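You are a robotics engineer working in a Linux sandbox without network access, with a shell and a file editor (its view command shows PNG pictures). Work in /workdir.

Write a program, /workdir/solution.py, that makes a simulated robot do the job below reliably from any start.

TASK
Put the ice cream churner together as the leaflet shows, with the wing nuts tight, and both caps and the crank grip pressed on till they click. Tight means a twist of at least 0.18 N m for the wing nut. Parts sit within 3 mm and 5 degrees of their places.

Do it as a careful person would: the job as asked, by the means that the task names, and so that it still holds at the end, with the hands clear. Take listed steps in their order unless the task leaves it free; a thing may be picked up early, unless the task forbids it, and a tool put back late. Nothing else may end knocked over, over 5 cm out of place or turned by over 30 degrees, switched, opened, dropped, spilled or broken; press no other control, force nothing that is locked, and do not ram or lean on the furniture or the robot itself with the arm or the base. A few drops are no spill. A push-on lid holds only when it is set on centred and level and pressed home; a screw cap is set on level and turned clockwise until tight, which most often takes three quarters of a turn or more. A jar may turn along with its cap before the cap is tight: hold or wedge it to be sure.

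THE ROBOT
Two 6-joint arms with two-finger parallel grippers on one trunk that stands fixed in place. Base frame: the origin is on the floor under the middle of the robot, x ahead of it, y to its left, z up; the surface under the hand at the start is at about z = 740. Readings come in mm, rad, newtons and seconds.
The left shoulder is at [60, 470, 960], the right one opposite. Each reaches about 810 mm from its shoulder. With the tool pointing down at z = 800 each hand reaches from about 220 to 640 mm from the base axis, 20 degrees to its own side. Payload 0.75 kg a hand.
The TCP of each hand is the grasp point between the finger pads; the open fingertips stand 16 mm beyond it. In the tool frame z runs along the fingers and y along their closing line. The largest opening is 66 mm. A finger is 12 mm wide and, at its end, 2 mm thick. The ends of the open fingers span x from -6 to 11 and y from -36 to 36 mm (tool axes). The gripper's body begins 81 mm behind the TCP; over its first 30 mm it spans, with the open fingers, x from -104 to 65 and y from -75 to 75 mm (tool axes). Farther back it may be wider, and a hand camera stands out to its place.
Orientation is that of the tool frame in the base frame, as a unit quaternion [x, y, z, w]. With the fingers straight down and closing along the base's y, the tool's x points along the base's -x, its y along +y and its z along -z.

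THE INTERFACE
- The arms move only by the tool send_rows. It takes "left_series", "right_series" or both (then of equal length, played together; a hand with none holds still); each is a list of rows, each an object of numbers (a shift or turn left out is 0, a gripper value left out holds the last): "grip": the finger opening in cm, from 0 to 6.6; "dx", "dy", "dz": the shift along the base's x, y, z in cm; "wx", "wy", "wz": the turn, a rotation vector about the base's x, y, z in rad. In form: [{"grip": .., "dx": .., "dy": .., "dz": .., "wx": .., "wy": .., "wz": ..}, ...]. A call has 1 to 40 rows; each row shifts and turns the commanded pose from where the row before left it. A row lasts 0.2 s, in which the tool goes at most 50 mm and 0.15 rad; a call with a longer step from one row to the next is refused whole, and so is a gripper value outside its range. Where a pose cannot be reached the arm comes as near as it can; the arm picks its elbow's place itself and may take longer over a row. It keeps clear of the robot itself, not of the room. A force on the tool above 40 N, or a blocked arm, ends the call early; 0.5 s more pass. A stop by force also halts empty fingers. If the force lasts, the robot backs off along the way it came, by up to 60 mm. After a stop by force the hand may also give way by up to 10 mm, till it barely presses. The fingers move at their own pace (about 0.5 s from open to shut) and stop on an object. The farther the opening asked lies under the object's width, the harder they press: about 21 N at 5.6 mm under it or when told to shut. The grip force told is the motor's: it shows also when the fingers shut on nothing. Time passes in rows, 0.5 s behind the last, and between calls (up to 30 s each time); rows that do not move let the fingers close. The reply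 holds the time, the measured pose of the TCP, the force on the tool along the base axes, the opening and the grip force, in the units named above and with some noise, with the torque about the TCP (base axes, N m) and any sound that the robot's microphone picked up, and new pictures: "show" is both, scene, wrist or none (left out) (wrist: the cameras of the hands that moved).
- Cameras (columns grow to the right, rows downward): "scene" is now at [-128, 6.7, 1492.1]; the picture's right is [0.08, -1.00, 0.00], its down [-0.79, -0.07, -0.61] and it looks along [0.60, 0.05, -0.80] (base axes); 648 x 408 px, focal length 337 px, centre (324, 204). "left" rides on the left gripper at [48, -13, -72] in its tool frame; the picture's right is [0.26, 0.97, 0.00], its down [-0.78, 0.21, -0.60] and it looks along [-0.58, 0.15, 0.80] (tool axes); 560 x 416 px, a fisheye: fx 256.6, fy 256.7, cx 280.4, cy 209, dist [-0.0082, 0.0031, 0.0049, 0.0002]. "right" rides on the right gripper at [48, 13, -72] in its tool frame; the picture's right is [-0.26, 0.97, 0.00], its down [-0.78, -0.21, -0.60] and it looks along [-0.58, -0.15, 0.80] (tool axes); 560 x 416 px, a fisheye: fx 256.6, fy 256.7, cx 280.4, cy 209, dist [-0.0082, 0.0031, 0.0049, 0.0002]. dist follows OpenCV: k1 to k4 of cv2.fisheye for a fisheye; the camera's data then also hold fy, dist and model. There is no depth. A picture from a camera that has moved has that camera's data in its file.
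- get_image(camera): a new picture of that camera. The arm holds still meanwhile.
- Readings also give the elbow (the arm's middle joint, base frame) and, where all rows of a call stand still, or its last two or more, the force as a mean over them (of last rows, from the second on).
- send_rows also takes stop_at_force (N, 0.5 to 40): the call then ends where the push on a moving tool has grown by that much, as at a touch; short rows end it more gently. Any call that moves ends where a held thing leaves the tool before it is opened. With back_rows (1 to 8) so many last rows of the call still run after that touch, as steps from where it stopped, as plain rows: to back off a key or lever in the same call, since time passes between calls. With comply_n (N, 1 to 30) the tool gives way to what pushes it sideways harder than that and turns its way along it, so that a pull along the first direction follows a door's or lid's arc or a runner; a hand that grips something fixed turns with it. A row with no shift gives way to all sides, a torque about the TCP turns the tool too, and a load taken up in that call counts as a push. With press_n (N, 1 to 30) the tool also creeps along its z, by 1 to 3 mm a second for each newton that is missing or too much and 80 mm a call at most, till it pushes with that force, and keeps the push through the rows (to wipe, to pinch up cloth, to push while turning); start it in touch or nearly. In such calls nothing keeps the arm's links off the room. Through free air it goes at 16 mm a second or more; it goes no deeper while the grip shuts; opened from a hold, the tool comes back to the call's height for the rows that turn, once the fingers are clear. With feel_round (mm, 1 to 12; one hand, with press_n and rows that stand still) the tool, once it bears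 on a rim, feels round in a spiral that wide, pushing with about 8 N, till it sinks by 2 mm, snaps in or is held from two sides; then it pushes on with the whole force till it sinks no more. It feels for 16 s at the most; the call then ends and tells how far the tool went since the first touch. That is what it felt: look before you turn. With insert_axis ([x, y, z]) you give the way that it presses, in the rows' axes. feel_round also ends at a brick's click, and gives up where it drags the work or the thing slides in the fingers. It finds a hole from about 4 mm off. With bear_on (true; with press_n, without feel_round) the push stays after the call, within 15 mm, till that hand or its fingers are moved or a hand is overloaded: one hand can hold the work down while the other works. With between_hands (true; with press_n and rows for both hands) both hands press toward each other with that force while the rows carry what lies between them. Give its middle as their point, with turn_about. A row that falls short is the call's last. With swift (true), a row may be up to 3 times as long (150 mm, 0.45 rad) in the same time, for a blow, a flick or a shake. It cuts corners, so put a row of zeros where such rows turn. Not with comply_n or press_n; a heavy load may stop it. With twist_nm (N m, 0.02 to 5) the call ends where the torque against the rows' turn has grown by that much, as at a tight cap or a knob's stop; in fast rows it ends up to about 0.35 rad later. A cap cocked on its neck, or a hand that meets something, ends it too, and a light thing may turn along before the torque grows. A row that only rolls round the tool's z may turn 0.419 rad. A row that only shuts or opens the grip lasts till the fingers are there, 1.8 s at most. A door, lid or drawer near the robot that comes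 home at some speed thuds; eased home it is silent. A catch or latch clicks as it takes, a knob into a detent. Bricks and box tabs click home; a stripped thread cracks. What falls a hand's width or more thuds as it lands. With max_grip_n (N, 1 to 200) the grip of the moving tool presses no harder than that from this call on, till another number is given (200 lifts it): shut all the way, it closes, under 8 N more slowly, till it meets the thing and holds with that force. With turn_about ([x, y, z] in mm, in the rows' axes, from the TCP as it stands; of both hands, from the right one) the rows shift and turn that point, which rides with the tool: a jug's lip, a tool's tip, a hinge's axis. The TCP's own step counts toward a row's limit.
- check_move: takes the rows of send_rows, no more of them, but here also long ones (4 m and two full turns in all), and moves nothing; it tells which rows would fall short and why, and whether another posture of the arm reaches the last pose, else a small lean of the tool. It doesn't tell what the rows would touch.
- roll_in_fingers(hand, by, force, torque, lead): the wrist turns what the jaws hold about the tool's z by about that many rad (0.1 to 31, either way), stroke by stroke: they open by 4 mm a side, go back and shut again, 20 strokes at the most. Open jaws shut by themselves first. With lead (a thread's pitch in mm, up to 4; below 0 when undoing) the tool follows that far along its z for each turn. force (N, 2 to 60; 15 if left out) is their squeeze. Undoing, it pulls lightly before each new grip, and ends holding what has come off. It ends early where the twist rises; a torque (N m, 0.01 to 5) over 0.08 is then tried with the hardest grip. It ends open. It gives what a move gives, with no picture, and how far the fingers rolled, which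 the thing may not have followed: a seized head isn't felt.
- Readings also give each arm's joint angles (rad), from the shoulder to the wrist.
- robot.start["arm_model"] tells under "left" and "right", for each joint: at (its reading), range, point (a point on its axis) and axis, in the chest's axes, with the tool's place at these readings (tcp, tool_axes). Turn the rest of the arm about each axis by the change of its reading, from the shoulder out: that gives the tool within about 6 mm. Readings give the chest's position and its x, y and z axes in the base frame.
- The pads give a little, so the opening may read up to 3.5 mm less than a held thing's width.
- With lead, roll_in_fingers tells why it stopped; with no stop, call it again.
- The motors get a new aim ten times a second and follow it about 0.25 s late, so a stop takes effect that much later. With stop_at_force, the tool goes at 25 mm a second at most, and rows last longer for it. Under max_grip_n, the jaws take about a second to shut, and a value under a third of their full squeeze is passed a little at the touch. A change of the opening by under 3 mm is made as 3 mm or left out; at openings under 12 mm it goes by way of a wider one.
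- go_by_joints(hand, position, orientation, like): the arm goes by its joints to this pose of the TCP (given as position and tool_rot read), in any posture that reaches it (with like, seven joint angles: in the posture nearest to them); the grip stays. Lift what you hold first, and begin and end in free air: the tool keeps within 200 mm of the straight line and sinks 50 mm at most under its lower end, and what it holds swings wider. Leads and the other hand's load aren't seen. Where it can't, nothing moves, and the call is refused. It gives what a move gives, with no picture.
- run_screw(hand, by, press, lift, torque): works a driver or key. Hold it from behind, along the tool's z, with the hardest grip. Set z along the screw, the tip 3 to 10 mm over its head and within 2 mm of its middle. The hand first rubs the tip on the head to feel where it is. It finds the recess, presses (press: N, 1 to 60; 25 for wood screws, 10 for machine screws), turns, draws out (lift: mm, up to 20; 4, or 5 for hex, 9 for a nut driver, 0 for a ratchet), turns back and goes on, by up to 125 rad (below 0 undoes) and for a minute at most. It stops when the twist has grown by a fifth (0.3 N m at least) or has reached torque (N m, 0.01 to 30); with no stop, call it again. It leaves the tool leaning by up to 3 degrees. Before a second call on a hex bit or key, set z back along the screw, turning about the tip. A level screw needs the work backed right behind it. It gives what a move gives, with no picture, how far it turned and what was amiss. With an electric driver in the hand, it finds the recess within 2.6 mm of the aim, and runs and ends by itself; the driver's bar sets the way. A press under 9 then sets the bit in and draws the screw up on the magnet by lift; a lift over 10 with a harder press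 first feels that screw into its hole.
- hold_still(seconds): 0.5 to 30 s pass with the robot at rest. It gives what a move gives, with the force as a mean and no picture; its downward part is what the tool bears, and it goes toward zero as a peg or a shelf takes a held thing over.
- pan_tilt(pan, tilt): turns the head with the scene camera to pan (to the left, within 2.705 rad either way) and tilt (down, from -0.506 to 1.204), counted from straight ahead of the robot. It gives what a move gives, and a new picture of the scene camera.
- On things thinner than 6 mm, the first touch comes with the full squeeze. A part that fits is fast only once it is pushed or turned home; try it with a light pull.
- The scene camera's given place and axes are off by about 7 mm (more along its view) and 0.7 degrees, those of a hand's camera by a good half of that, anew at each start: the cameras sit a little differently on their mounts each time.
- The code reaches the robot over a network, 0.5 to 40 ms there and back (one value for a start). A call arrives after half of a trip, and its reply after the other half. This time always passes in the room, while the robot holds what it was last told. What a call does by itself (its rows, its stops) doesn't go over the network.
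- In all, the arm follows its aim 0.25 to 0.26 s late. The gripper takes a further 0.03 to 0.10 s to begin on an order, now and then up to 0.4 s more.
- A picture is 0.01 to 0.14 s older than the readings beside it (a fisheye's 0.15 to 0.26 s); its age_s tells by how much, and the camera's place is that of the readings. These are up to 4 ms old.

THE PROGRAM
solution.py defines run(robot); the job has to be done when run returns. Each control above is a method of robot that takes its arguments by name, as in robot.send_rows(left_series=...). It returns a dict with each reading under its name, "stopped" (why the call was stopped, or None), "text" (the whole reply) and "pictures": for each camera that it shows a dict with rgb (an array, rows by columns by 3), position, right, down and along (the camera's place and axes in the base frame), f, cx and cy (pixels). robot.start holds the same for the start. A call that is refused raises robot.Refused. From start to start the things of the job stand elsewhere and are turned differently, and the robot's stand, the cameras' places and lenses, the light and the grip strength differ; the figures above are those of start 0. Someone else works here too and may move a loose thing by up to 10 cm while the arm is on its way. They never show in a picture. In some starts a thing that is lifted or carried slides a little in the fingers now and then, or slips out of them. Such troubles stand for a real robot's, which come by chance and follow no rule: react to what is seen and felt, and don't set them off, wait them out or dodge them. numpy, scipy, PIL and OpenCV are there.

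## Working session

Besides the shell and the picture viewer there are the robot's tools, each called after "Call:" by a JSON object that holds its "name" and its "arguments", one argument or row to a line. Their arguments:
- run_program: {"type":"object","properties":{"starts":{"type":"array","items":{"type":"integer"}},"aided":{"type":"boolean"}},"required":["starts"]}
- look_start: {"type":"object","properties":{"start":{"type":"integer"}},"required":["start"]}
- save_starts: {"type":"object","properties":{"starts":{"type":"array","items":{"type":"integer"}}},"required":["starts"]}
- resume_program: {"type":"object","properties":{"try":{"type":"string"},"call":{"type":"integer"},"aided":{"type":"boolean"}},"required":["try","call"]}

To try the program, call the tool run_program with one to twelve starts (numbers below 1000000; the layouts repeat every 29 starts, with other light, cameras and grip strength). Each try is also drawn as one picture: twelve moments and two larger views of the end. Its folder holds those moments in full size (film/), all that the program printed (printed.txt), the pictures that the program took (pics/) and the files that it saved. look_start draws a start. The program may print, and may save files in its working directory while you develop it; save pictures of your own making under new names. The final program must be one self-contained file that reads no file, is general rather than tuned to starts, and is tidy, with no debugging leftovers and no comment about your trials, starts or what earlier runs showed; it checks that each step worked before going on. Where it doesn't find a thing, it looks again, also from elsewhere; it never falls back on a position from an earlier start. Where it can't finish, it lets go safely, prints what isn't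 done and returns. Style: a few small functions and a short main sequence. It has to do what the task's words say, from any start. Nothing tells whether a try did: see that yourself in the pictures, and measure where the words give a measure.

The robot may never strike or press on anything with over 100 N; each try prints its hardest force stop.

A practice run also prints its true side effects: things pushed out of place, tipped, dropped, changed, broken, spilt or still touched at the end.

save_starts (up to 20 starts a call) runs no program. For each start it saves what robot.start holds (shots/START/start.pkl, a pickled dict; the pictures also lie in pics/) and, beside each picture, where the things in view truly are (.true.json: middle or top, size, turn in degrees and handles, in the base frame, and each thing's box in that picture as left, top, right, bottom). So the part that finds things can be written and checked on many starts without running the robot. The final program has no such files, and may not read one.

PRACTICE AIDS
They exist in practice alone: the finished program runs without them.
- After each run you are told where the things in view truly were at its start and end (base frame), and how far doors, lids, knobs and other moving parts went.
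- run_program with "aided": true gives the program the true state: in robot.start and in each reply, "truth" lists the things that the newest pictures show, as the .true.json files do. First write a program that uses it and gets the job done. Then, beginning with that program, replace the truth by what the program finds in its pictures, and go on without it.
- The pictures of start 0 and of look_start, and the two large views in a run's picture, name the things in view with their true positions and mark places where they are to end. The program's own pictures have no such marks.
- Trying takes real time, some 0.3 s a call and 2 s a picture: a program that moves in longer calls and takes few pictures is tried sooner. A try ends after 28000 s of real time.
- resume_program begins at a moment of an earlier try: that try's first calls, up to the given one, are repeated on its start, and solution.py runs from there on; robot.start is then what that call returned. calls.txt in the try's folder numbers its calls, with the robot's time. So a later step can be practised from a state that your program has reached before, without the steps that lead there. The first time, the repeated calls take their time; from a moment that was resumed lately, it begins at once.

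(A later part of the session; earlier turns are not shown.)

Call:
{"name": "run_program", "arguments": {
  "starts": [59,62],
  "aided": true
}}

```text
start 59: the program ran to its end; ended at 3143 s after 1198 calls; force stops 0; side effects: none; picture: runs/071_start59/film.png
truly, at the start (base frame, mm): churn tub middle [531.0, 101.0, 823.0], turned -5.0 degrees; cold pack middle [629.0, 233.0, 789.0], turned 81.0 degrees; cold pack middle [463.0, 249.0, 789.0], turned 58.0 degrees; cold pack middle [637.0, 294.0, 789.0], turned 98.0 degrees; cold pack middle [345.0, 186.0, 789.0], turned -178.0 degrees; churn can middle [612.0, 392.0, 797.0], turned 139.0 degrees; churn dasher middle [474.0, 413.0, 826.0], turned 74.0 degrees; churn lid middle [302.0, 370.0, 753.0], turned -112.0 degrees; churn bridge middle [594.0, -124.0, 773.0], turned 108.0 degrees; small gear middle [344.0, -239.0, 750.0], turned 169.0 degrees; large gear middle [345.0, 63.0, 754.0], turned -105.0 degrees; wing nut middle [402.0, -294.0, 746.0], turned 2.0 degrees; wing nut middle [448.0, -370.0, 746.0], turned 165.0 degrees; white shaft cap middle [263.0, -312.0, 748.0], turned -72.0 degrees; black axle cap middle [312.0, -323.0, 748.0], turned 47.0 degrees; wooden crank grip middle [474.0, -62.0, 749.0], turned -174.0 degrees
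truly, at the end (base frame, mm): churn tub middle [323.0, -36.0, 823.0], turned -30.0 degrees; cold pack middle [337.0, -86.0, 801.0], turned -75.0 degrees; cold pack middle [374.0, -24.0, 801.0], turned 14.0 degrees; cold pack middle [272.0, -48.0, 801.0], turned -166.0 degrees; cold pack middle [311.0, 14.0, 801.0], turned 104.0 degrees; churn can middle [323.0, -36.0, 809.0], turned 86.0 degrees; churn dasher middle [323.0, -36.0, 842.0], turned -78.0 degrees; churn lid middle [322.0, -36.0, 873.0], turned 2.0 degrees; churn bridge middle [336.0, -14.0, 908.0], turned 149.0 degrees; small gear middle [323.0, -36.0, 907.0], turned 7.0 degrees; large gear middle [351.0, 11.0, 912.0], turned 170.0 degrees; wing nut middle [400.0, -82.0, 907.0], turned 162.0 degrees; wing nut middle [245.0, 9.0, 907.0], turned -170.0 degrees; white shaft cap middle [263.0, -312.0, 748.0], turned -72.0 degrees; black axle cap middle [312.0, -323.0, 748.0], turned 47.0 degrees; wooden crank grip middle [290.0, -14.0, 906.0], turned 106.0 degrees
 0.27] 
  see 983 grip 0.19 [  2.89   1.94  -1.63  10.15 -16.52  -0.  ]
  see 983 grip 0.18 [  3.12   2.24  -1.96  11.94 -17.34  -0.  ]
  see 983 grip 0.19 [-14.03   7.47   1.29  10.27   3.49   0.02]
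Trying again: the grip is not to be seen. @ 983
  churner 0.46 [ 0.05  0.13  0.18  0.03 -0.01 -0.06] 
stock [('rest', 0.7), ('white cap', 0.54), ('black cap', 0.64)]
STATE 1020 real 2630 s cpu 198 s rss 394
  churner 0.4 [-0.08  0.02  0.28 -0.02 -0.01  0.11] 
  see 1026 grip 0.18 [  4.86   3.22  -2.4   11.92 -17.93  -0.  ]
  see 1026 grip 0.15 [-1.13 -7.56  0.35 -0.25 -3.97 -0.01]
  see 1026 grip 0.23 [-14.8    7.25   2.5   12.     6.78   0.01]
Trying again: the grip is not to be seen. @ 1026
  churner 0.43 [ 0.32 -0.54  0.21  0.01 -0.01 -0.3 ] 
stock [('rest', 0.72), ('white cap', 0.57), ('black cap', 0.61)]
STATE 1063 real 2768 s cpu 215 s rss 394
  churner 0.42 [-0.15  0.56  0.22  0.    0.    0.23] 
  see 1069 grip 0.23 [ 2.22 -0.15 -4.61  6.46  1.93 -0.01]
  see 1069 grip 0.15 [ -0.45  -0.65   0.34   4.22 -12.92  -0.  ]
  see 1069 grip 0.17 [-8.07 -5.13  0.28 -2.53 -2.9   0.  ]
Trying again: the grip is not to be seen. @ 1069
  churner 0.42 [-0.1  -0.56  0.22  0.01 -0.01 -0.24] 
stock [('rest', 0.73), ('white cap', 0.6), ('black cap', 0.63)]
STATE 1106 real 2895 s cpu 233 s rss 394
  churner 0.4 [ 0.23  0.55  0.12 -0.01  0.01  0.23] 
  see 1112 grip 0.19 [  3.15  -4.6   -1.71   4.28 -11.05  -0.01]
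  see 1112 grip 0.19 [-1.38 -6.99 -2.84 -6.5  10.25 -0.01]
  see 1112 grip 0.17 [-14.45   5.4    4.52   9.7    9.53   0.01]
Trying again: the grip is not to be seen. @ 1112
  churner 0.45 [-0.06 -0.39  0.59  0.03  0.01 -0.5 ] 
stock [('rest', 0.69), ('white cap', 0.53), ('black cap', 0.65)]
STATE 1149 real 3027 s cpu 253 s rss 394
  churner 0.42 [-0.08  0.22 -0.01 -0.    0.01  0.67] 
  see 1155 grip 0.17 [  3.09  -4.04  -0.07   6.88 -12.36  -0.01]
  see 1155 grip 0.19 [-2.47 -7.87  2.67 -0.4  -7.42 -0.01]
  see 1155 grip 0.18 [-7.08 -4.94 -0.71 -1.63 -2.7  -0.  ]
Trying again: the grip is not to be seen. @ 1155
  churner 0.41 [ 0.04 -0.72  0.28  0.   -0.01 -0.66] 
stock [('rest', 0.74), ('white cap', 0.58), ('black cap', 0.61)]
STATE 1192 real 3159 s cpu 269 s rss 394
  churner 0.41 [ 0.    0.74  0.11 -0.01  0.01  0.49] 
  see 1198 grip 0.28 [ 2.47 -3.43 -4.05  0.13  2.01 -0.01]
  see 1198 grip 0.21 [-1.63 -7.36 -2.25 -7.05 11.54 -0.01]
  see 1198 grip 0.21 [ 0.45  0.54 -1.38 -5.07 -3.61  0.01]
Trying again: the grip is not to be seen. @ 1198
GAVE UP (dev limit)

start 62: the program ran to its end; ended at 2147 s after 938 calls; force stops 0; side effects: none; picture: runs/071_start62/film.png
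truly, at the start (base frame, mm): churn tub middle [487.0, -202.0, 823.0], turned -90.0 degrees; cold pack middle [677.0, 84.0, 789.0], turned 114.0 degrees; cold pack middle [488.0, 156.0, 789.0], turned 33.0 degrees; cold pack middle [512.0, 355.0, 789.0], turned 173.0 degrees; cold pack middle [547.0, 61.0, 789.0], turned 68.0 degrees; churn can middle [358.0, 71.0, 797.0], turned -54.0 degrees; churn dasher middle [679.0, -166.0, 826.0], turned -112.0 degrees; churn lid middle [340.0, -91.0, 753.0], turned -98.0 degrees; churn bridge middle [542.0, -516.0, 768.0], turned 176.0 degrees; small gear middle [312.0, -359.0, 750.0], turned 112.0 degrees; large gear middle [474.0, -673.0, 754.0], turned 81.0 degrees; wing nut middle [466.0, -341.0, 746.0], turned -87.0 degrees; wing nut middle [317.0, -180.0, 746.0], turned 82.0 degrees; white shaft cap middle [639.0, -522.0, 748.0], turned -155.0 degrees; black axle cap middle [527.0, -333.0, 748.0], turned -78.0 degrees; wooden crank grip middle [631.0, -286.0, 749.0], turned 170.0 degrees
truly, at the end (base frame, mm): churn tub middle [390.0, -106.0, 823.0], turned -51.0 degrees; cold pack middle [385.0, -157.0, 801.0], turned -96.0 degrees; cold pack middle [395.0, -54.0, 801.0], turned 85.0 degrees; cold pack middle [339.0, -101.0, 801.0], turned 173.0 degrees; cold pack middle [442.0, -109.0, 801.0], turned -4.0 degrees; churn can middle [390.0, -106.0, 809.0], turned -86.0 degrees; churn dasher middle [391.0, -106.0, 842.0], turned -142.0 degrees; churn lid middle [391.0, -106.0, 875.0], turned 22.0 degrees; churn bridge middle [370.0, -123.0, 908.0], turned -52.0 degrees; small gear middle [391.0, -106.0, 907.0], turned 37.0 degrees; large gear middle [347.0, -141.0, 912.0], turned -51.0 degrees; wing nut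 middle [334.0, -36.0, 907.0], turned -179.0 degrees; wing nut middle [446.0, -177.0, 907.0], turned 145.0 degrees; white shaft cap middle [391.0, -106.0, 927.0], turned -96.0 degrees; black axle cap middle [347.0, -141.0, 926.0], turned -21.0 degrees; wooden crank grip middle [365.0, -163.0, 928.0], turned -81.0 degrees
3 -0.44  0.09 -0.07] True
  churner 0.52 [-0.18  0.6  -0.03  0.   -0.01  0.3 ] 
  see 840 grip 0.76 [-0.24  0.25 -0.54  0.02  0.04 -0.  ]
STATE 840 real 1951 s cpu 125 s rss 427
carry 840 black cap right 0.29 [ 527.08 -330.89  748.  ]
  see 843 black cap 0.75 [-0.87 -0.12  0.78 -0.03  0.04 -0.  ]
  shut 17.0 17.6 [ 0.25 -0.24  0.97] 21.0
  hold 851 0.64 [-0.46  0.69 -0.8  -0.08  0.31  0.1 ] 17.0
  hold 853 0.68 [ 0.   -0.04 -0.02 -0.03 -0.01  0.07] 17.0
  hold 855 0.7 [ 0.02  0.   -0.02 -0.02 -0.   -0.04] 17.0
  hold 857 0.64 [-0.04  0.05  0.07  0.01  0.01  0.05] 17.0
  churner 0.52 [ 0.38 -1.21  0.31 -0.02  0.01 -0.22] 
  see 857 bridge 0.68 [ 0.13 -0.24  0.12 -0.25  0.24 -0.2 ]
  hold 861 0.63 [0.03 0.06 0.05 0.01 0.01 0.05] 17.0
  over 12 [ 0.46 -0.05 11.57 -0.04  0.06  0.21]
  sink 1.0 [ 0.56 -0.14  1.76 -0.23  0.04 -0.2 ] [0.5, 0.3, -0.3]
  press (14,) [ 0.17 -0.06  0.86 -0.14  0.13 -0.15] False
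  HEARD 865  snap
  press (20,) [ 0.15  0.34 -0.26  0.02  0.07 -0.15] True
  churner 0.51 [-0.2   0.27  0.11 -0.    0.01  0.2 ] 
  see 869 black cap 0.75 [ 0.18  0.28  0.16 -0.02 -0.03  0.  ]
STATE 869 real 2036 s cpu 128 s rss 427
carry 869 white cap right 0.29 [ 468.78 -341.38  748.  ]
  see 872 white cap 0.02 [ 0.05  0.05  0.    0.   -0.    0.  ]
  see 872 white cap 0.03 [ 7.27  2.03  0.03  0.   -0.    0.  ]
Trying again: the white cap is not where it was. @ 872
  churner 0.45 [ 0.88  0.5   0.58 -0.04 -0.05 -1.06] 
stock [('rest', 0.63)]
  found white cap 0.56 [ 639.79 -520.68  748.  ] 0.0
STATE 909 real 2152 s cpu 141 s rss 427
carry 909 white cap right 0.43 [ 639.79 -520.68  748.  ]
  see 912 white cap 0.75 [ 0.09  1.2   0.02  0.01 -0.    0.  ]
  shut 14.0 15 [0.8  0.69 1.32] 21.2
  hold 919 0.69 [ 0.12  0.65 -0.58  0.03  0.45  0.17] 14.0
  hold 921 0.71 [-0.09 -0.04  0.17 -0.02  0.01  0.05] 14.0
  hold 923 0.74 [-0.11 -0.06  0.15 -0.03  0.02  0.04] 14.0
  hold 925 0.67 [ 0.02 -0.03  0.07  0.01 -0.01 -0.03] 14.0
  churner 0.47 [-0.01  0.6  -0.08  0.01 -0.01  0.81] 
  see 925 bridge 0.68 [ 0.23 -0.13 -0.69 -0.22  0.27  0.03]
  hold 929 0.64 [-0.06 -0.05  0.1   0.01 -0.01 -0.17] 14.0
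  over 13 [ 0.17  0.06 12.69 -0.07 -0.01 -0.23]
  sink 1.0 [ 0.62  0.73  2.4   0.12 -0.21 -0.03] [1.7, 1.8, 2.6]
  HEARD 932  snap
  press (14,) [ 0.31  0.17  1.48 -0.05  0.04  0.05] True
  churner 0.47 [-0.01 -0.02 -0.05 -0.    0.01  0.02] 
  see 936 white cap 0.63 [ 0.46  0.75  0.73  0.02 -0.01  0.  ]
STATE 936 real 2233 s cpu 144 s rss 427
The churner is put together. @ 938
```

```bash
cd /workdir; grep -n -i "INJECTED\|crank\|beside\|JUMP" runs/071_start59/printed.txt | head -50; echo ----; grep -n -i "crank\|JUMP" runs/071_start62/printed.txt | head -30; cat solution.py
```

```text
69:  churner 0.57 [-0.04 -0.83  0.3   0.01  0.02 -0.13] JUMP 0.55
98:  churner 0.5 [-0.48 -1.53  0.37 -0.01 -0.03 -0.08] JUMP 0.47
173:  churner 0.57 [ 0.15 -0.76  0.35 -0.   -0.   -0.15] JUMP 0.55
416:  crank [-37.76 -28.21  74.68 -30.85 -37.62] -11.51 149.02
417:INJECTED
438:  crank [-1.46  0.   25.    0.   -8.26] 14.46 -177.27
----
24:  churner 0.52 [ 14.35 -10.43   0.21  -0.01  -0.02 -15.38] JUMP 0.45
31:  churner 0.55 [  5.81 -11.44   0.4   -0.01  -0.04  -9.34] JUMP 0.49
89:  churner 0.58 [-0.23  0.3   0.19 -0.02  0.    0.27] JUMP 0.56
158:  churner 0.57 [-0.22  0.32  0.13 -0.   -0.02 -0.02] JUMP 0.54
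426:  crank [-35.17 -29.25  91.13 -28.03 -27.68] -9.84 -51.21
import sys; sys.path.insert(0,'/workdir')
from devlib import *
import job
def run(robot):
    plain=job.carry; done=[]
    def carry(bench,things,goals,*a):
        if things[0].kind=='grip' and len(goals) and not done and bench.all('bridge')[0].middle[1]>-60:
            done.append(1); g=bench.all('large gear')[0]; g.pose=g.pose@job.turned(job.Z,3*np.pi/16); goals=job.seats(bench,'grip'); print('INJECTED')
        return plain(bench,things,goals,*a)
    job.carry=carry
    dev_run(robot,troubles=9)
```

```bash
cd /workdir; wc -l src/*; cat src/job.py
```

```text
      0 src/__pycache__
    181 src/arm.py
    369 src/bench.py
    121 src/fit.py
     92 src/geom.py
     34 src/hand.py
    380 src/job.py
     57 src/kine.py
     61 src/parts.py
    349 src/plan.py
    158 src/shapes.py
    231 src/things.py
    113 src/tune.py
    109 src/view.py
   2255 total
from bench import *


# ---------------------------------------------------------------- the churner

NUT_SEAT, NUT_REST = POST_TOP + 8, 5.7  # the height of a tight nut, and how much higher a loose one rests on its stud
Seat = namedtuple("Seat", "base at turns entries twist asides", defaults=(0, (0, 0, 0)))
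SEATS = {  # on what a part sits and where, in how many turns, the heights at which it enters, its play about z, and
    # how far along its x it has most room at each entry
    "pack": Seat("tub", (0, 0, TUB_FLOOR), 4, (78, 57, 6), 0.04, (-3, 2, 1)),
    "can": Seat("tub", (0, 0, TUB_FLOOR), 24, (96,)), "dasher": Seat("can", (0, 0, 4.3), 4, (110,)),
    "lid": Seat("can", (0, 0, 109), 24, (66, 36, 6)), "bridge": Seat("tub", (0, 0, POST_TOP), 2, (38, 16, 7)),
    "nut": Seat("tub", (POST, 0, NUT_SEAT), 4, ()), "small gear": Seat("bridge", (0, 0, 8), 4, (30, 17), 0.1),
    "large gear": Seat("bridge", (*AXLE, 9), 1, (29, 7), 0.03), "grip": Seat("large gear", (*CRANK, 8), 24, (20,)),
    "black cap": Seat("bridge", (*AXLE, 30), 24, (8,)), "white cap": Seat("bridge", (0, 0, 29), 24, (9,))}
NOWHERE = np.zeros((0, 4, 4))
BY_THE_HUB = frame((PINCH[0], 0, 20.5), Y * np.pi)
PECKS = np.r_[[(0, 0, 0), (0, 0, 1), (0, 0, -1)], np.c_[circle(2, 5), [0, 2, -2, 1, -1]]]


def levelled(pose):
    return upright(*pose[:2, 3], yaw_of(pose), pose[2, 3])


def base_pose(bench, kind):
    base = levelled(bench.all(SEATS[kind].base)[0].pose)
    return frame(base[:3, 3], bench.all("tub")[0].pose[:3, :3]) if kind == "dasher" else base


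def seats(bench, kind):
    """The poses in which a part of that kind may yet be seated."""
    base, seat = base_pose(bench, kind), SEATS[kind]
    local = [frame(seat.at) @ turn @ turned(Z, np.pi / 4 * (kind == "pack")) for turn in quarters(seat.turns)]
    if kind == "nut":
        local += [turned(Z, np.pi) @ pose for pose in local]
    taken = [thing.middle for thing in bench.all(kind) if thing.seated]
    return np.array([base @ pose for pose in local
                     if all(norm(apply(base @ pose, SHAPES[kind].middle) - middle) > 30 for middle in taken)])


def survey(bench, arm, tool):
    """Looks at the churner from both sides of a tool pose and from above it, and gives the views."""
    tool, views = bench.above(arm, tool), []
    for side in (1, -1, 0):
        q = arm.angles(bench.above(arm, frame(tool[:3, :3] @ (-20 * abs(side), 60 * side, 0) * (1, 1, 0)) @ tool, 0))
        if leeway(q) > 0.03 or not side:
            bench.travel(arm, q)
            views.append(bench.look(arm))
    if not bench.track_churner(views):
        raise Lost("the churner is not where it was")
    return views


def look_down(bench, point):
    """Looks at a point of the churner from above with the nearer hand, and gives the views."""
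    arm = bench.nearest_arm(point)
    return survey(bench, arm, tool_pose(point, np.arctan2(*(point - shoulder(arm.side))[1::-1])))


def find_crank(bench, views):
    """Corrects how the large gear is turned: a touch on its crank pin may have moved it on by whole teeth."""
    gear = bench.all("large gear")[0]
    if bench.refit(views, gear, 1, 0.1):
        gear.votes = 25.0 * (np.arange(len(ALIKE[gear.kind])) == 0)
        orient(views, gear, solids(bench.things, gear))
        trace("  crank", np.roll(gear.votes, 2)[:5], gear.votes[3:-2].max(), yaw_of(gear.pose) * 57.3)


def sight(bench, arm, seat):
    """Looks at the seat for the held part, and gives its corrected pose."""
    kind = arm.held.kind
    local = inv(base_pose(bench, kind)) @ seat
    if not bench.refit(survey(bench, arm, seat @ arm.hold), bench.all(SEATS[kind].base)[0], 1.5, 0.02):
        raise Lost(f"the {SEATS[kind].base} is not where it was")
    return base_pose(bench, kind) @ local


def offset(arm, seat):
    """The step from a seat to where the held thing is."""
    return gap(seat, arm.tool @ inv(arm.hold))


def poise(bench, arm, seat, height):
    """Brings the held thing to rest exactly above its seat, and once more if it has slid in the fingers."""
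    if abs(offset(arm, seat)[2] - height) > 16:
        arm.slide(raised(seat, height + 10) @ arm.hold)
    for _ in range(2):
        arm.alight(raised(seat, height) @ arm.hold)
        bench.look(arm)
        trace("  over", height, offset(arm, seat) * DEG)
        if norm(offset(arm, raised(seat, height))[:3] * (1, 1, 0.5)) < 1.6:
            return


def sink(arm, seat, height):
    """Lowers the held thing by stages to a height above its seat, pushing where it sticks; tells if it got there."""
    start = offset(arm, seat)[2]
    for stage in np.linspace(start, height, int(abs(start - height) / 25) + 2)[1:]:
        arm.slide(raised(seat, stage) @ arm.hold, pace=6)
        trace("  sink", stage, offset(arm, seat) * DEG, arm.reply[arm.side + "_wrist_force"])
        if offset(arm, seat)[2] > stage + 3.5 and arm.held.kind != "pack":
            arm.press(raised(seat, offset(arm, seat)[2] - 1) @ arm.hold, 10)
            trace("  push", offset(arm, seat) * DEG)
        if offset(arm, seat)[2] > stage + 4:
            return False
    return True


def enter(bench, arm, seat, number):
    """Gets the held thing past an entry, pecking round about if it is held up there, and gives the seat as met."""
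    fitting = SEATS[arm.held.kind]
    entry, aside = fitting.entries[number], fitting.asides[number]
    for i, (x, y, turn) in enumerate(PECKS):
        met = seat @ turned(Z, turn * fitting.twist)
        tried = frame((x, y, 0)) @ met @ frame(X * aside)
        if number and arm.held.kind == "pack":
            sink(arm, tried, entry + 4)
        elif i or not number:
            poise(bench, arm, tried, entry + 4)
        if sink(arm, tried, max(entry - 9, 1)) or arm.held.tight:
            return met
    raise Trouble(f"the {arm.held.kind} does not go in")


def sink_home(bench, arm, seat):
    """Lowers the held thing onto its seat, and tells if a picture shows it there."""
    sink(arm, seat, -0.5)
    bench.look(arm)
    trace("  home", offset(arm, seat) * DEG)
    return offset(arm, seat)[2] < 3 and norm(offset(arm, seat)[:2]) < 5 and norm(offset(arm, seat)[3:5]) < 0.1


def click(arm, tool, *pushes):
    """Presses down toward a tool pose, push after push, till the part under the hand clicks."""
    for push in pushes:
        if not arm.pressed.tight:
            arm.press(raised(tool, gap(tool, arm.tool)[2] - 1), *push)
            trace("  press", push, gap(tool, arm.tool) * DEG, arm.pressed.tight)


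def press_home(bench, thing):
    """Presses a part that sits on its pin down with the fingertips, a little apart so as to keep it level."""
    top = Z * thing.length
    presses = np.array([tool_pose(top, way, tilt) @ frame(-TIPS) for tilt in (0, 0.08, 0.2) for way in AROUND])
    tools = frame(thing.pose[:3, 3]) @ presses
    costs = np.array([strain(arm, tools, 20) for arm in bench.arms]) + bench.relief(thing).crowding(tools, 6)
    arm, way = np.unravel_index((costs + np.repeat([0, 3, 6], len(AROUND))).argmin(), costs.shape)
    arm, thing.seated = bench.arms[arm], False
    if costs.min() == np.inf or not bench.refit(views := survey(bench, arm, tools[way]), thing, 1, 0.1):
        raise Lost(f"the {thing.kind} is not on its pin")
    orient(views, thing, solids(bench.things, thing))
    if thing.kind == "grip":
        find_crank(bench, views)
    if lean_of(thing.pose) > 0.3 or norm(gap(seats(bench, thing.kind)[0], thing.pose)[:2]) > 6:
        raise Trouble(f"the {thing.kind} stands beside its pin")
    thing.pose, thing.seated, arm.pressed = levelled(thing.pose), True, thing
    tool = frame(thing.pose[:3, 3]) @ presses[way]
    arm.grip(6)
    arm.slide(raised(tool, 16))
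    arm.alight(raised(tool, 4), 0.6)
    arm.slide(tool, pace=6)
    click(arm, tool, (20,), (28,), (24, 9), (35,), (30, 11))
    bench.rise(arm)
    arm.grip(OPEN)
    if not thing.tight:
        raise Trouble(f"the {thing.kind} does not click")


def start_nut(bench, arm, seat):
    """Sets the held nut on its stud and turns it till it has taken the thread."""
    for peck in PECKS[[0, 0, 3]]:
        if lean_of(arm.hold @ inv(BY_THE_HUB)) > 0.1 or arm.hold[2, 3] > BY_THE_HUB[2, 3] + 4:
            raise Trouble("the nut has slid in the fingers")
        poise(bench, arm, nudged(seat, np.r_[peck[:2], 0, 0, 0, 0]), 12)
        arm.slide(raised(seat, 3) @ arm.hold, pace=6)
        hold, axis = arm.hold, inv(arm.hold)[:3, 3]
        arm.roll(4.5, axis, twist_nm=0.3)
        bench.look(arm, *[turned(Z, -lag) @ hold for lag in (0.25, 0.5)])
        trace("  started", offset(arm, seat) * DEG, lean_of(arm.held.pose) * 57.3, arm.stopped)
        if 2 < offset(arm, seat)[2] < NUT_REST + 1.7:
            return seat @ frame(Z * (NUT_REST - 0.6), Z * yaw_of(inv(seat) @ arm.held.pose))
        arm.slide(raised(arm.tool, 3))
        arm.roll(-2.8 - arm.aim[5], axis, twist_nm=0.15)
        arm.slide(raised(arm.tool, 8))
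        bench.look(arm, hold)
    raise Trouble("the nut does not take")


def hub_grasp(arm, nut):
    """The tool pose that takes a nut on its stud by the hub, clear of the bridge, with half a turn left to go."""
    pose = upright(*nut.pose[:2, 3], yaw_of(nut.pose), max(nut.pose[2, 3], TABLE + NUT_SEAT + 1))
    return pose @ turned(Z, np.pi * np.round((1.35 + arm.angles(pose @ BY_THE_HUB)[5]) / np.pi)) @ BY_THE_HUB


def spot_nut(bench, views, nut):
    """Corrects where a nut stands on its stud and how it is turned."""
    height = nut.pose[2, 3]
    if not bench.refit(views, nut, 1.2, 0.3):
        nut.seated = False
        raise Lost("the nut is not on its stud")
    nut.pose = upright(*nut.pose[:2, 3], yaw_of(nut.pose), height)


def stroke(bench, arm, nut):
    """Looks how a nut stands on its stud, gives it up to half a turn, and tells if it is tight."""
    axis, expected = inv(BY_THE_HUB)[:3, 3], nut.middle
    arm.roll(arm.angles(hub_grasp(arm, nut))[5] - arm.aim[5], axis)
    view = arm.look()
    if not bench.track_churner([view]) or norm(nut.middle - expected) > 8:
        raise Trouble("the churner has shifted")
    spot_nut(bench, [view], nut)
    arm.grip(25)
    arm.alight(hub_grasp(arm, nut), 1.5, 3)
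    arm.grip(0)
    trace("  hub", arm.opening, gap(hub_grasp(arm, nut), arm.tool) * DEG)
    if not 9 < arm.opening < 18:
        raise Trouble("the fingers missed the nut")
    start = arm.q[5]
    arm.roll(1.6 - arm.aim[5], axis, twist_nm=0.22)
    trace("  stroke", start, arm.q[5], arm.opening, arm.reply[arm.side + "_moment"][2], nut.pose[2, 3] - TABLE - NUT_SEAT)
    if arm.stopped:
        arm.roll(0.8, axis, 0.04, twist_nm=0.25)
        trace("  proof", arm.q[5], arm.reply[arm.side + "_moment"][2], arm.stopped)
        nut.tight = bool(arm.stopped) and arm.opening > 9
    turn = arm.q[5] - start
    nut.pose = upright(*nut.pose[:2, 3], yaw_of(nut.pose) - turn, max(nut.pose[2, 3] - turn / 6.3, TABLE + NUT_SEAT))
    arm.grip(48)
    arm.slide(raised(arm.tool, 12))
    return nut.tight


def tighten(bench, nut):
    """Screws a started nut down with the nearer hand."""
    arm = bench.nearest_arm(nut.middle)
    views, tub, bridge = survey(bench, arm, hub_grasp(arm, nut)), bench.all("tub")[0], bench.all("bridge")[0]
    nut.pose[:2, 3] = apply(tub.pose, X * POST * np.sign(apply(inv(tub.pose), nut.middle)[0]))[:2]
    bench.refit(views, bridge, 1, 0.01)
    spot_nut(bench, views, nut)
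    arm.grip(48)
    bench.hover(arm, hub_grasp(arm, nut))
    arm.slide(raised(hub_grasp(arm, nut), 12))
    any(stroke(bench, arm, nut) for _ in range(18))
    bench.release(arm)
    bridge.pose = levelled(bridge.pose)
    bench.track_churner([arm.look()])


def insert(bench, arm, seat):
    """Brings the held part home on its seat, lets go of it and checks that it sits there."""
    if arm.held.kind == "nut":
        seat = seat @ turned(Z, arm.angles(seat @ arm.hold)[5] + 2.4)
    thing, seat = arm.held, sight(bench, arm, seat)
    arm.pressed = thing if thing.kind in CLICKING else None
    if thing.kind == "large gear":
        seat = seat @ turned(Z, -wrap(yaw_of(inv(seat) @ bench.all("small gear")[0].pose), np.pi / 6) * 12 / 32)
    for number in range(len(SEATS[thing.kind].entries)):
        seat = enter(bench, arm, seat, number)
    if thing.kind == "nut":
        seat = start_nut(bench, arm, seat)
    elif thing.kind in CLICKING:
        arm.slide(seat @ arm.hold, pace=6)
        click(arm, seat @ arm.hold, (14,), (20,))
    elif not any(sink_home(bench, arm, seat) for _ in range(2)):
        raise Trouble(f"the {thing.kind} does not go home")
    thing.seated = True
    bench.release(arm)
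    thing.pose, view = seat, arm.look()
    bench.track_churner([view])
    if not bench.refit([view], thing, 1.5, 0.2 if thing.kind == "nut" else 0.05) and not thing.tight:
        thing.seated = bench.refit(survey(bench, arm, arm.tool), thing, 1.5, 0.1)
    if not thing.seated:
        raise Lost(f"the {thing.kind} did not stay in its seat")


def carry(bench, things, goals, reserved=()):
    """Takes one of the things to a goal, or to a spot on the way there."""
    thing, way = min(((t, route(bench.arms, bench.table, t, bench.others(t), goals, reserved)) for t in things),
                     key=lambda pair: pair[1].cost)
    trace("carry", bench.robot.n, thing.kind, way.arm.side, way.cost, thing.middle)
    if way.cost == np.inf and thing.kind == "pack" and lean_of(thing.pose) > 0.7 and bench.stand_up(thing):
        return
    if way.cost == np.inf:
        near = [t for t in bench.others(thing) if t.movable and norm(t.middle[:2] - thing.middle[:2]) < 160]
        if not near or not len(goals):
            raise Lost(f"there is no way to take the {thing.kind}")
        return carry(bench, near, NOWHERE, churner_at(upright(*thing.middle[:2])))
    bench.pick(way.arm, thing, way.grasp)
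    place = best_place(way.arm, thing, way.arm.hold, way.arm.opening + 11, bench.relief(thing), way)
    if place is None:
        raise Trouble(f"the {thing.kind} sits askew in the fingers")
    if place < len(goals):
        insert(bench, way.arm, goals[place])
    else:
        bench.set_down(way.arm, way.places[place])


def place_tub(bench):
    """Makes one move toward having the tub where both arms reach it, and tells if it is there."""
    tub = bench.churner[0]
    if bench.site is not None and (bench.bridged or norm(gap(bench.site, tub.pose) * np.repeat([1, POST], 3)) < 25):
        return True
    site, blockers = work_site(bench.arms, bench.table, tub, bench.others(*bench.churner), 3 + bench.drags ** 2)
    trace("site", site[:2, 3], yaw_of(site), [t.kind for t in blockers])
    if blockers:
        lane = [Thing("tub", nudged(tub.pose, gap(tub.pose, site) * k / 4)) for k in range(1, 4)]
        carry(bench, blockers, NOWHERE, lane + churner_at(site))
    elif norm(gap(tub.pose, site)) < 1 or not bench.drag(tub, site):
        bench.site, bench.drags = tub.pose, 0
    return False


def search_churner(bench, kind):
    """Looks for a missing part in the seats that are free for it and on the way down to them; tells if it is there."""
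    views, finds = look_down(bench, bench.all("tub")[0].middle + Z * 80), []
    for seat in {tuple(np.round(apply(seat, SHAPES[kind].middle))): seat for seat in seats(bench, kind)}.values():
        for thing in (Thing(kind, raised(seat, height)) for height in (0, 5, *SEATS[kind].entries)):
            if bench.refit(views, thing, 3, 0.2) and thing.score > thing.least + 0.1:
                finds.append((thing, norm(thing.middle - apply(seat, thing.shape.middle))))
    if finds:
        thing, distance = max(finds, key=lambda pair: pair[0].score)
        orient(views, thing, solids(bench.things))
        thing.seated = distance < 3 and lean_of(thing.pose) < 0.1
        bench.things.append(thing)
        trace("  fished", kind, thing.score, distance, lean_of(thing.pose), thing.seated)
    return bool(finds)


def recover(bench, kind):
    """Finds anew whatever is no longer where it was thought to be."""
    tub = bench.all("tub")[0]
    aloft = [t for t in bench.all(kind) if t.movable and norm(t.middle[:2] - tub.middle[:2]) < 120]
    bench.things = [thing for thing in bench.things if thing not in aloft]
    if not aloft or not search_churner(bench, kind):
        bench.take_stock()


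def fit_parts(bench, kind):
    """Makes one move toward having all parts of a kind fitted, and tells if they are."""
    if len(bench.all(kind)) < KINDS[kind].count and not search_churner(bench, kind):
        raise Lost(f"the {kind} is not to be seen")
    left = [thing for thing in bench.all(kind) if not thing.done]
    started = [t for t in left if t.seated or kind == "nut" and t.pose[2, 3] > TABLE + NUT_SEAT - 4]
    if started:
        started[0].seated = True
        (tighten if kind == "nut" else press_home)(bench, started[0])
    elif left:
        if kind == "grip":
            find_crank(bench, look_down(bench, bench.all("large gear")[0].middle))
        if kind in CLICKING and lean_of(left[0].pose) > 0.7:
            bench.examine(left[0])
        carry(bench, left, seats(bench, kind))
    return not left


def persist(bench, kind):
    """Makes move after move till a step of the leaflet is done, and picks up the pieces after each trouble."""
    lost = False
    for _ in range({"pack": 50, "nut": 30}.get(kind, 24)):
        try:
            if lost:
                recover(bench, kind)
            lost = False
            keep(bench)  # DEV
            if place_tub(bench) and fit_parts(bench, kind):
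                return True
        except Trouble as trouble:
            print(f"Trying again: {trouble}.")
            lost = isinstance(trouble, Lost)
            bench.clear_hands()
    return False


def run(robot):
    bench, steps = Bench(robot), list(SEATS)
    if bench.learn() or bench.all("tub"):
        watch(bench)  # DEV
        while steps and persist(bench, steps[0]):
            steps.pop(0)
        bench.withdraw()
    print(f"Not done: {', '.join(steps)}." if steps else "The churner is put together.")wc: src/__pycache__: Is a directory
```

```bash
cd /workdir; sed -n 410,480p runs/071_start59/printed.txt | cut -c1-220
```

```text
  home [ 0.39 -0.75  0.13 -0.06  0.05  0.02]
  churner 0.62 [-0.09 -0.15 -0.06  0.   -0.   -0.26] 
  see 787 large gear 0.76 [ 0.09 -0.1   0.01  0.02  0.02  0.23]
STATE 787 real 1845 s cpu 121 s rss 394
  churner 0.62 [-0.05 -0.12 -0.13 -0.    0.02 -0.01] 
  see 793 large gear 0.71 [ 0.1   0.02 -0.08  0.03  0.   -0.  ]
  crank [-37.76 -28.21  74.68 -30.85 -37.62] -11.51 149.02
INJECTED
carry 793 grip right 0.35 [ 417.1  -449.75  762.19]
  see 797 grip 0.72 [ 0.75  0.25 -0.17 -0.03 -0.01  0.  ]
  shut 17.6 19 [0.69 0.28 0.88] 27.1
  hold 805 0.69 [ 0.01 -0.18 -0.41 -0.3   0.18  0.07] 17.6
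  hold 807 0.63 [ 0.2   0.01  0.19 -0.01 -0.26 -0.17] 17.6
  hold 809 0.64 [-0.1  -0.1  -0.38  0.06  0.11  0.25] 17.6
  hold 811 0.58 [-0.01 -0.08 -0.22  0.05  0.01 -0.13] 17.6
  churner 0.6 [-0.22 -0.93 -0.03  0.04  0.01  0.13] 
  see 811 large gear 0.67 [ 0.05 -0.16 -0.03  0.01  0.   -0.01]
  hold 814 0.58 [-0.02  0.07  0.12  0.02  0.01 -0.01] 17.6
  over 24 [-0.35  0.05 23.36  0.13  0.08 -0.07]
  sink 11.0 [ 0.88 -0.16 10.5  -0.15 -0.1   0.09] [1.1, 2.4, 0.4]
  press (14,) [ 0.84 -0.59 -0.99 -0.53  0.04 -0.09] False
  press (20,) [ 0.49 -0.15 -2.42 -0.31 -0.2  -0.05] False
  churner 0.53 [-0.1   0.24 -0.01  0.01  0.01  0.07] 
  see 822 grip 0.54 [ 1.67 -0.38 -0.51  0.01 -0.    0.  ]
STATE 822 real 1938 s cpu 124 s rss 394
  churner 0.62 [-0.28  1.41  0.2  -0.01  0.   -0.11] 
  see 827 grip 0.57 [-0.2   1.75  0.85  0.04  0.1   0.01]
  see 827 large gear 0.75 [ 0.02  0.01  0.29 -0.01  0.01 -0.08]
  crank [-1.46  0.   25.    0.   -8.26] 14.46 -177.27
  press (20,) [-1.27  0.03 -1.09  0.46  0.31 -0.07] False
  press (28,) [-1.49 -0.15 -1.32  0.11  0.29 -0.07] False
  press (24, 9) [  0.39   2.21 -19.02   1.97   0.88   0.02] False
  press (35,) [ -1.45   4.25 -39.23   2.66   1.38   0.03] False
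  press (30, 11) [ -3.22   0.32 -46.25   0.79   0.64  -0.26] False
Trying again: the grip does not click. @ 843
STATE 843 real 2088 s cpu 126 s rss 394
  churner 0.44 [-2.51  2.17 -0.26  0.    0.01 -1.85] 
  see 847 grip 0.24 [-1.53  0.22 -0.69  3.8   6.97 -0.01]
Trying again: the grip is not on its pin. @ 847
  churner 0.41 [ 3.13 -2.23  0.09  0.   -0.    2.34] 
  see 854 grip 0.19 [  1.84  -0.6   -2.1    4.68 -14.21  -0.  ]
  see 854 grip 0.18 [-10.15  -0.73  -0.6   -7.66  -4.91   0.01]
  see 854 grip 0.21 [-14.22   5.7    2.66   6.57   4.95   0.01]
  churner 0.43 [-0.09  0.01  0.27  0.02 -0.    0.11] 
stock [('rest', 0.71), ('white cap', 0.58), ('black cap', 0.64)]
STATE 891 real 2234 s cpu 145 s rss 394
  churner 0.4 [ 0.19 -0.09  0.19 -0.01  0.01 -0.1 ] 
  see 897 grip 0.15 [ 4.87 -1.44 -0.32  4.96 -5.76 -0.01]
  see 897 grip 0.18 [-7.12 -3.7   1.85  4.39  0.27 -0.01]
  see 897 grip 0.22 [-13.71   5.25   2.49   5.67   2.36   0.02]
Trying again: the grip is not to be seen. @ 897
  churner 0.39 [-0.13 -0.33  0.33  0.01 -0.01  0.01] 
stock [('rest', 0.71), ('white cap', 0.6), ('black cap', 0.63)]
STATE 934 real 2367 s cpu 161 s rss 394
  churner 0.41 [ 0.19  0.37  0.24 -0.01  0.    0.08] 
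  see 940 grip 0.21 [ 2.5  -4.71 -2.4   7.25 -4.97 -0.01]
  see 940 grip 0.18 [-8.46 -3.9   2.19  5.71  1.   -0.01]
  see 940 grip 0.23 [ 1.12  0.03 -1.07 -5.31 -9.41  0.01]
Trying again: the grip is not to be seen. @ 940
  churner 0.41 [-0.09 -0.33  0.72 -0.01 -0.04 -0.19] 
stock [('rest', 0.68), ('white cap', 0.62), ('black cap', 0.63)]
STATE 977 real 2495 s cpu 177 s rss 394
  churner 0.41 [-0.19  0.29  0.08 -0.01  0.    0.27] 
  see 983 grip 0.19 [  2.89   1.94  -1.63  10.15 -16.52  -0.  ]
  see 983 grip 0.18 [  3.12   2.24  -1.96  11.94 -17.34  -0.  ]
  see 983 grip 0.19 [-14.03   7.47   1.29  10.27   3.49   0.02]
Trying again: the grip is not to be seen. @ 983
  churner 0.46 [ 0.05  0.13  0.18  0.03 -0.01 -0.06] 
stock [('rest', 0.7), ('white cap', 0.54), ('black cap', 0.64)]
STATE 1020 real 2630 s cpu 198 s rss 394
  churner 0.4 [-0.08  0.02  0.28 -0.02 -0.01  0.11] 
```

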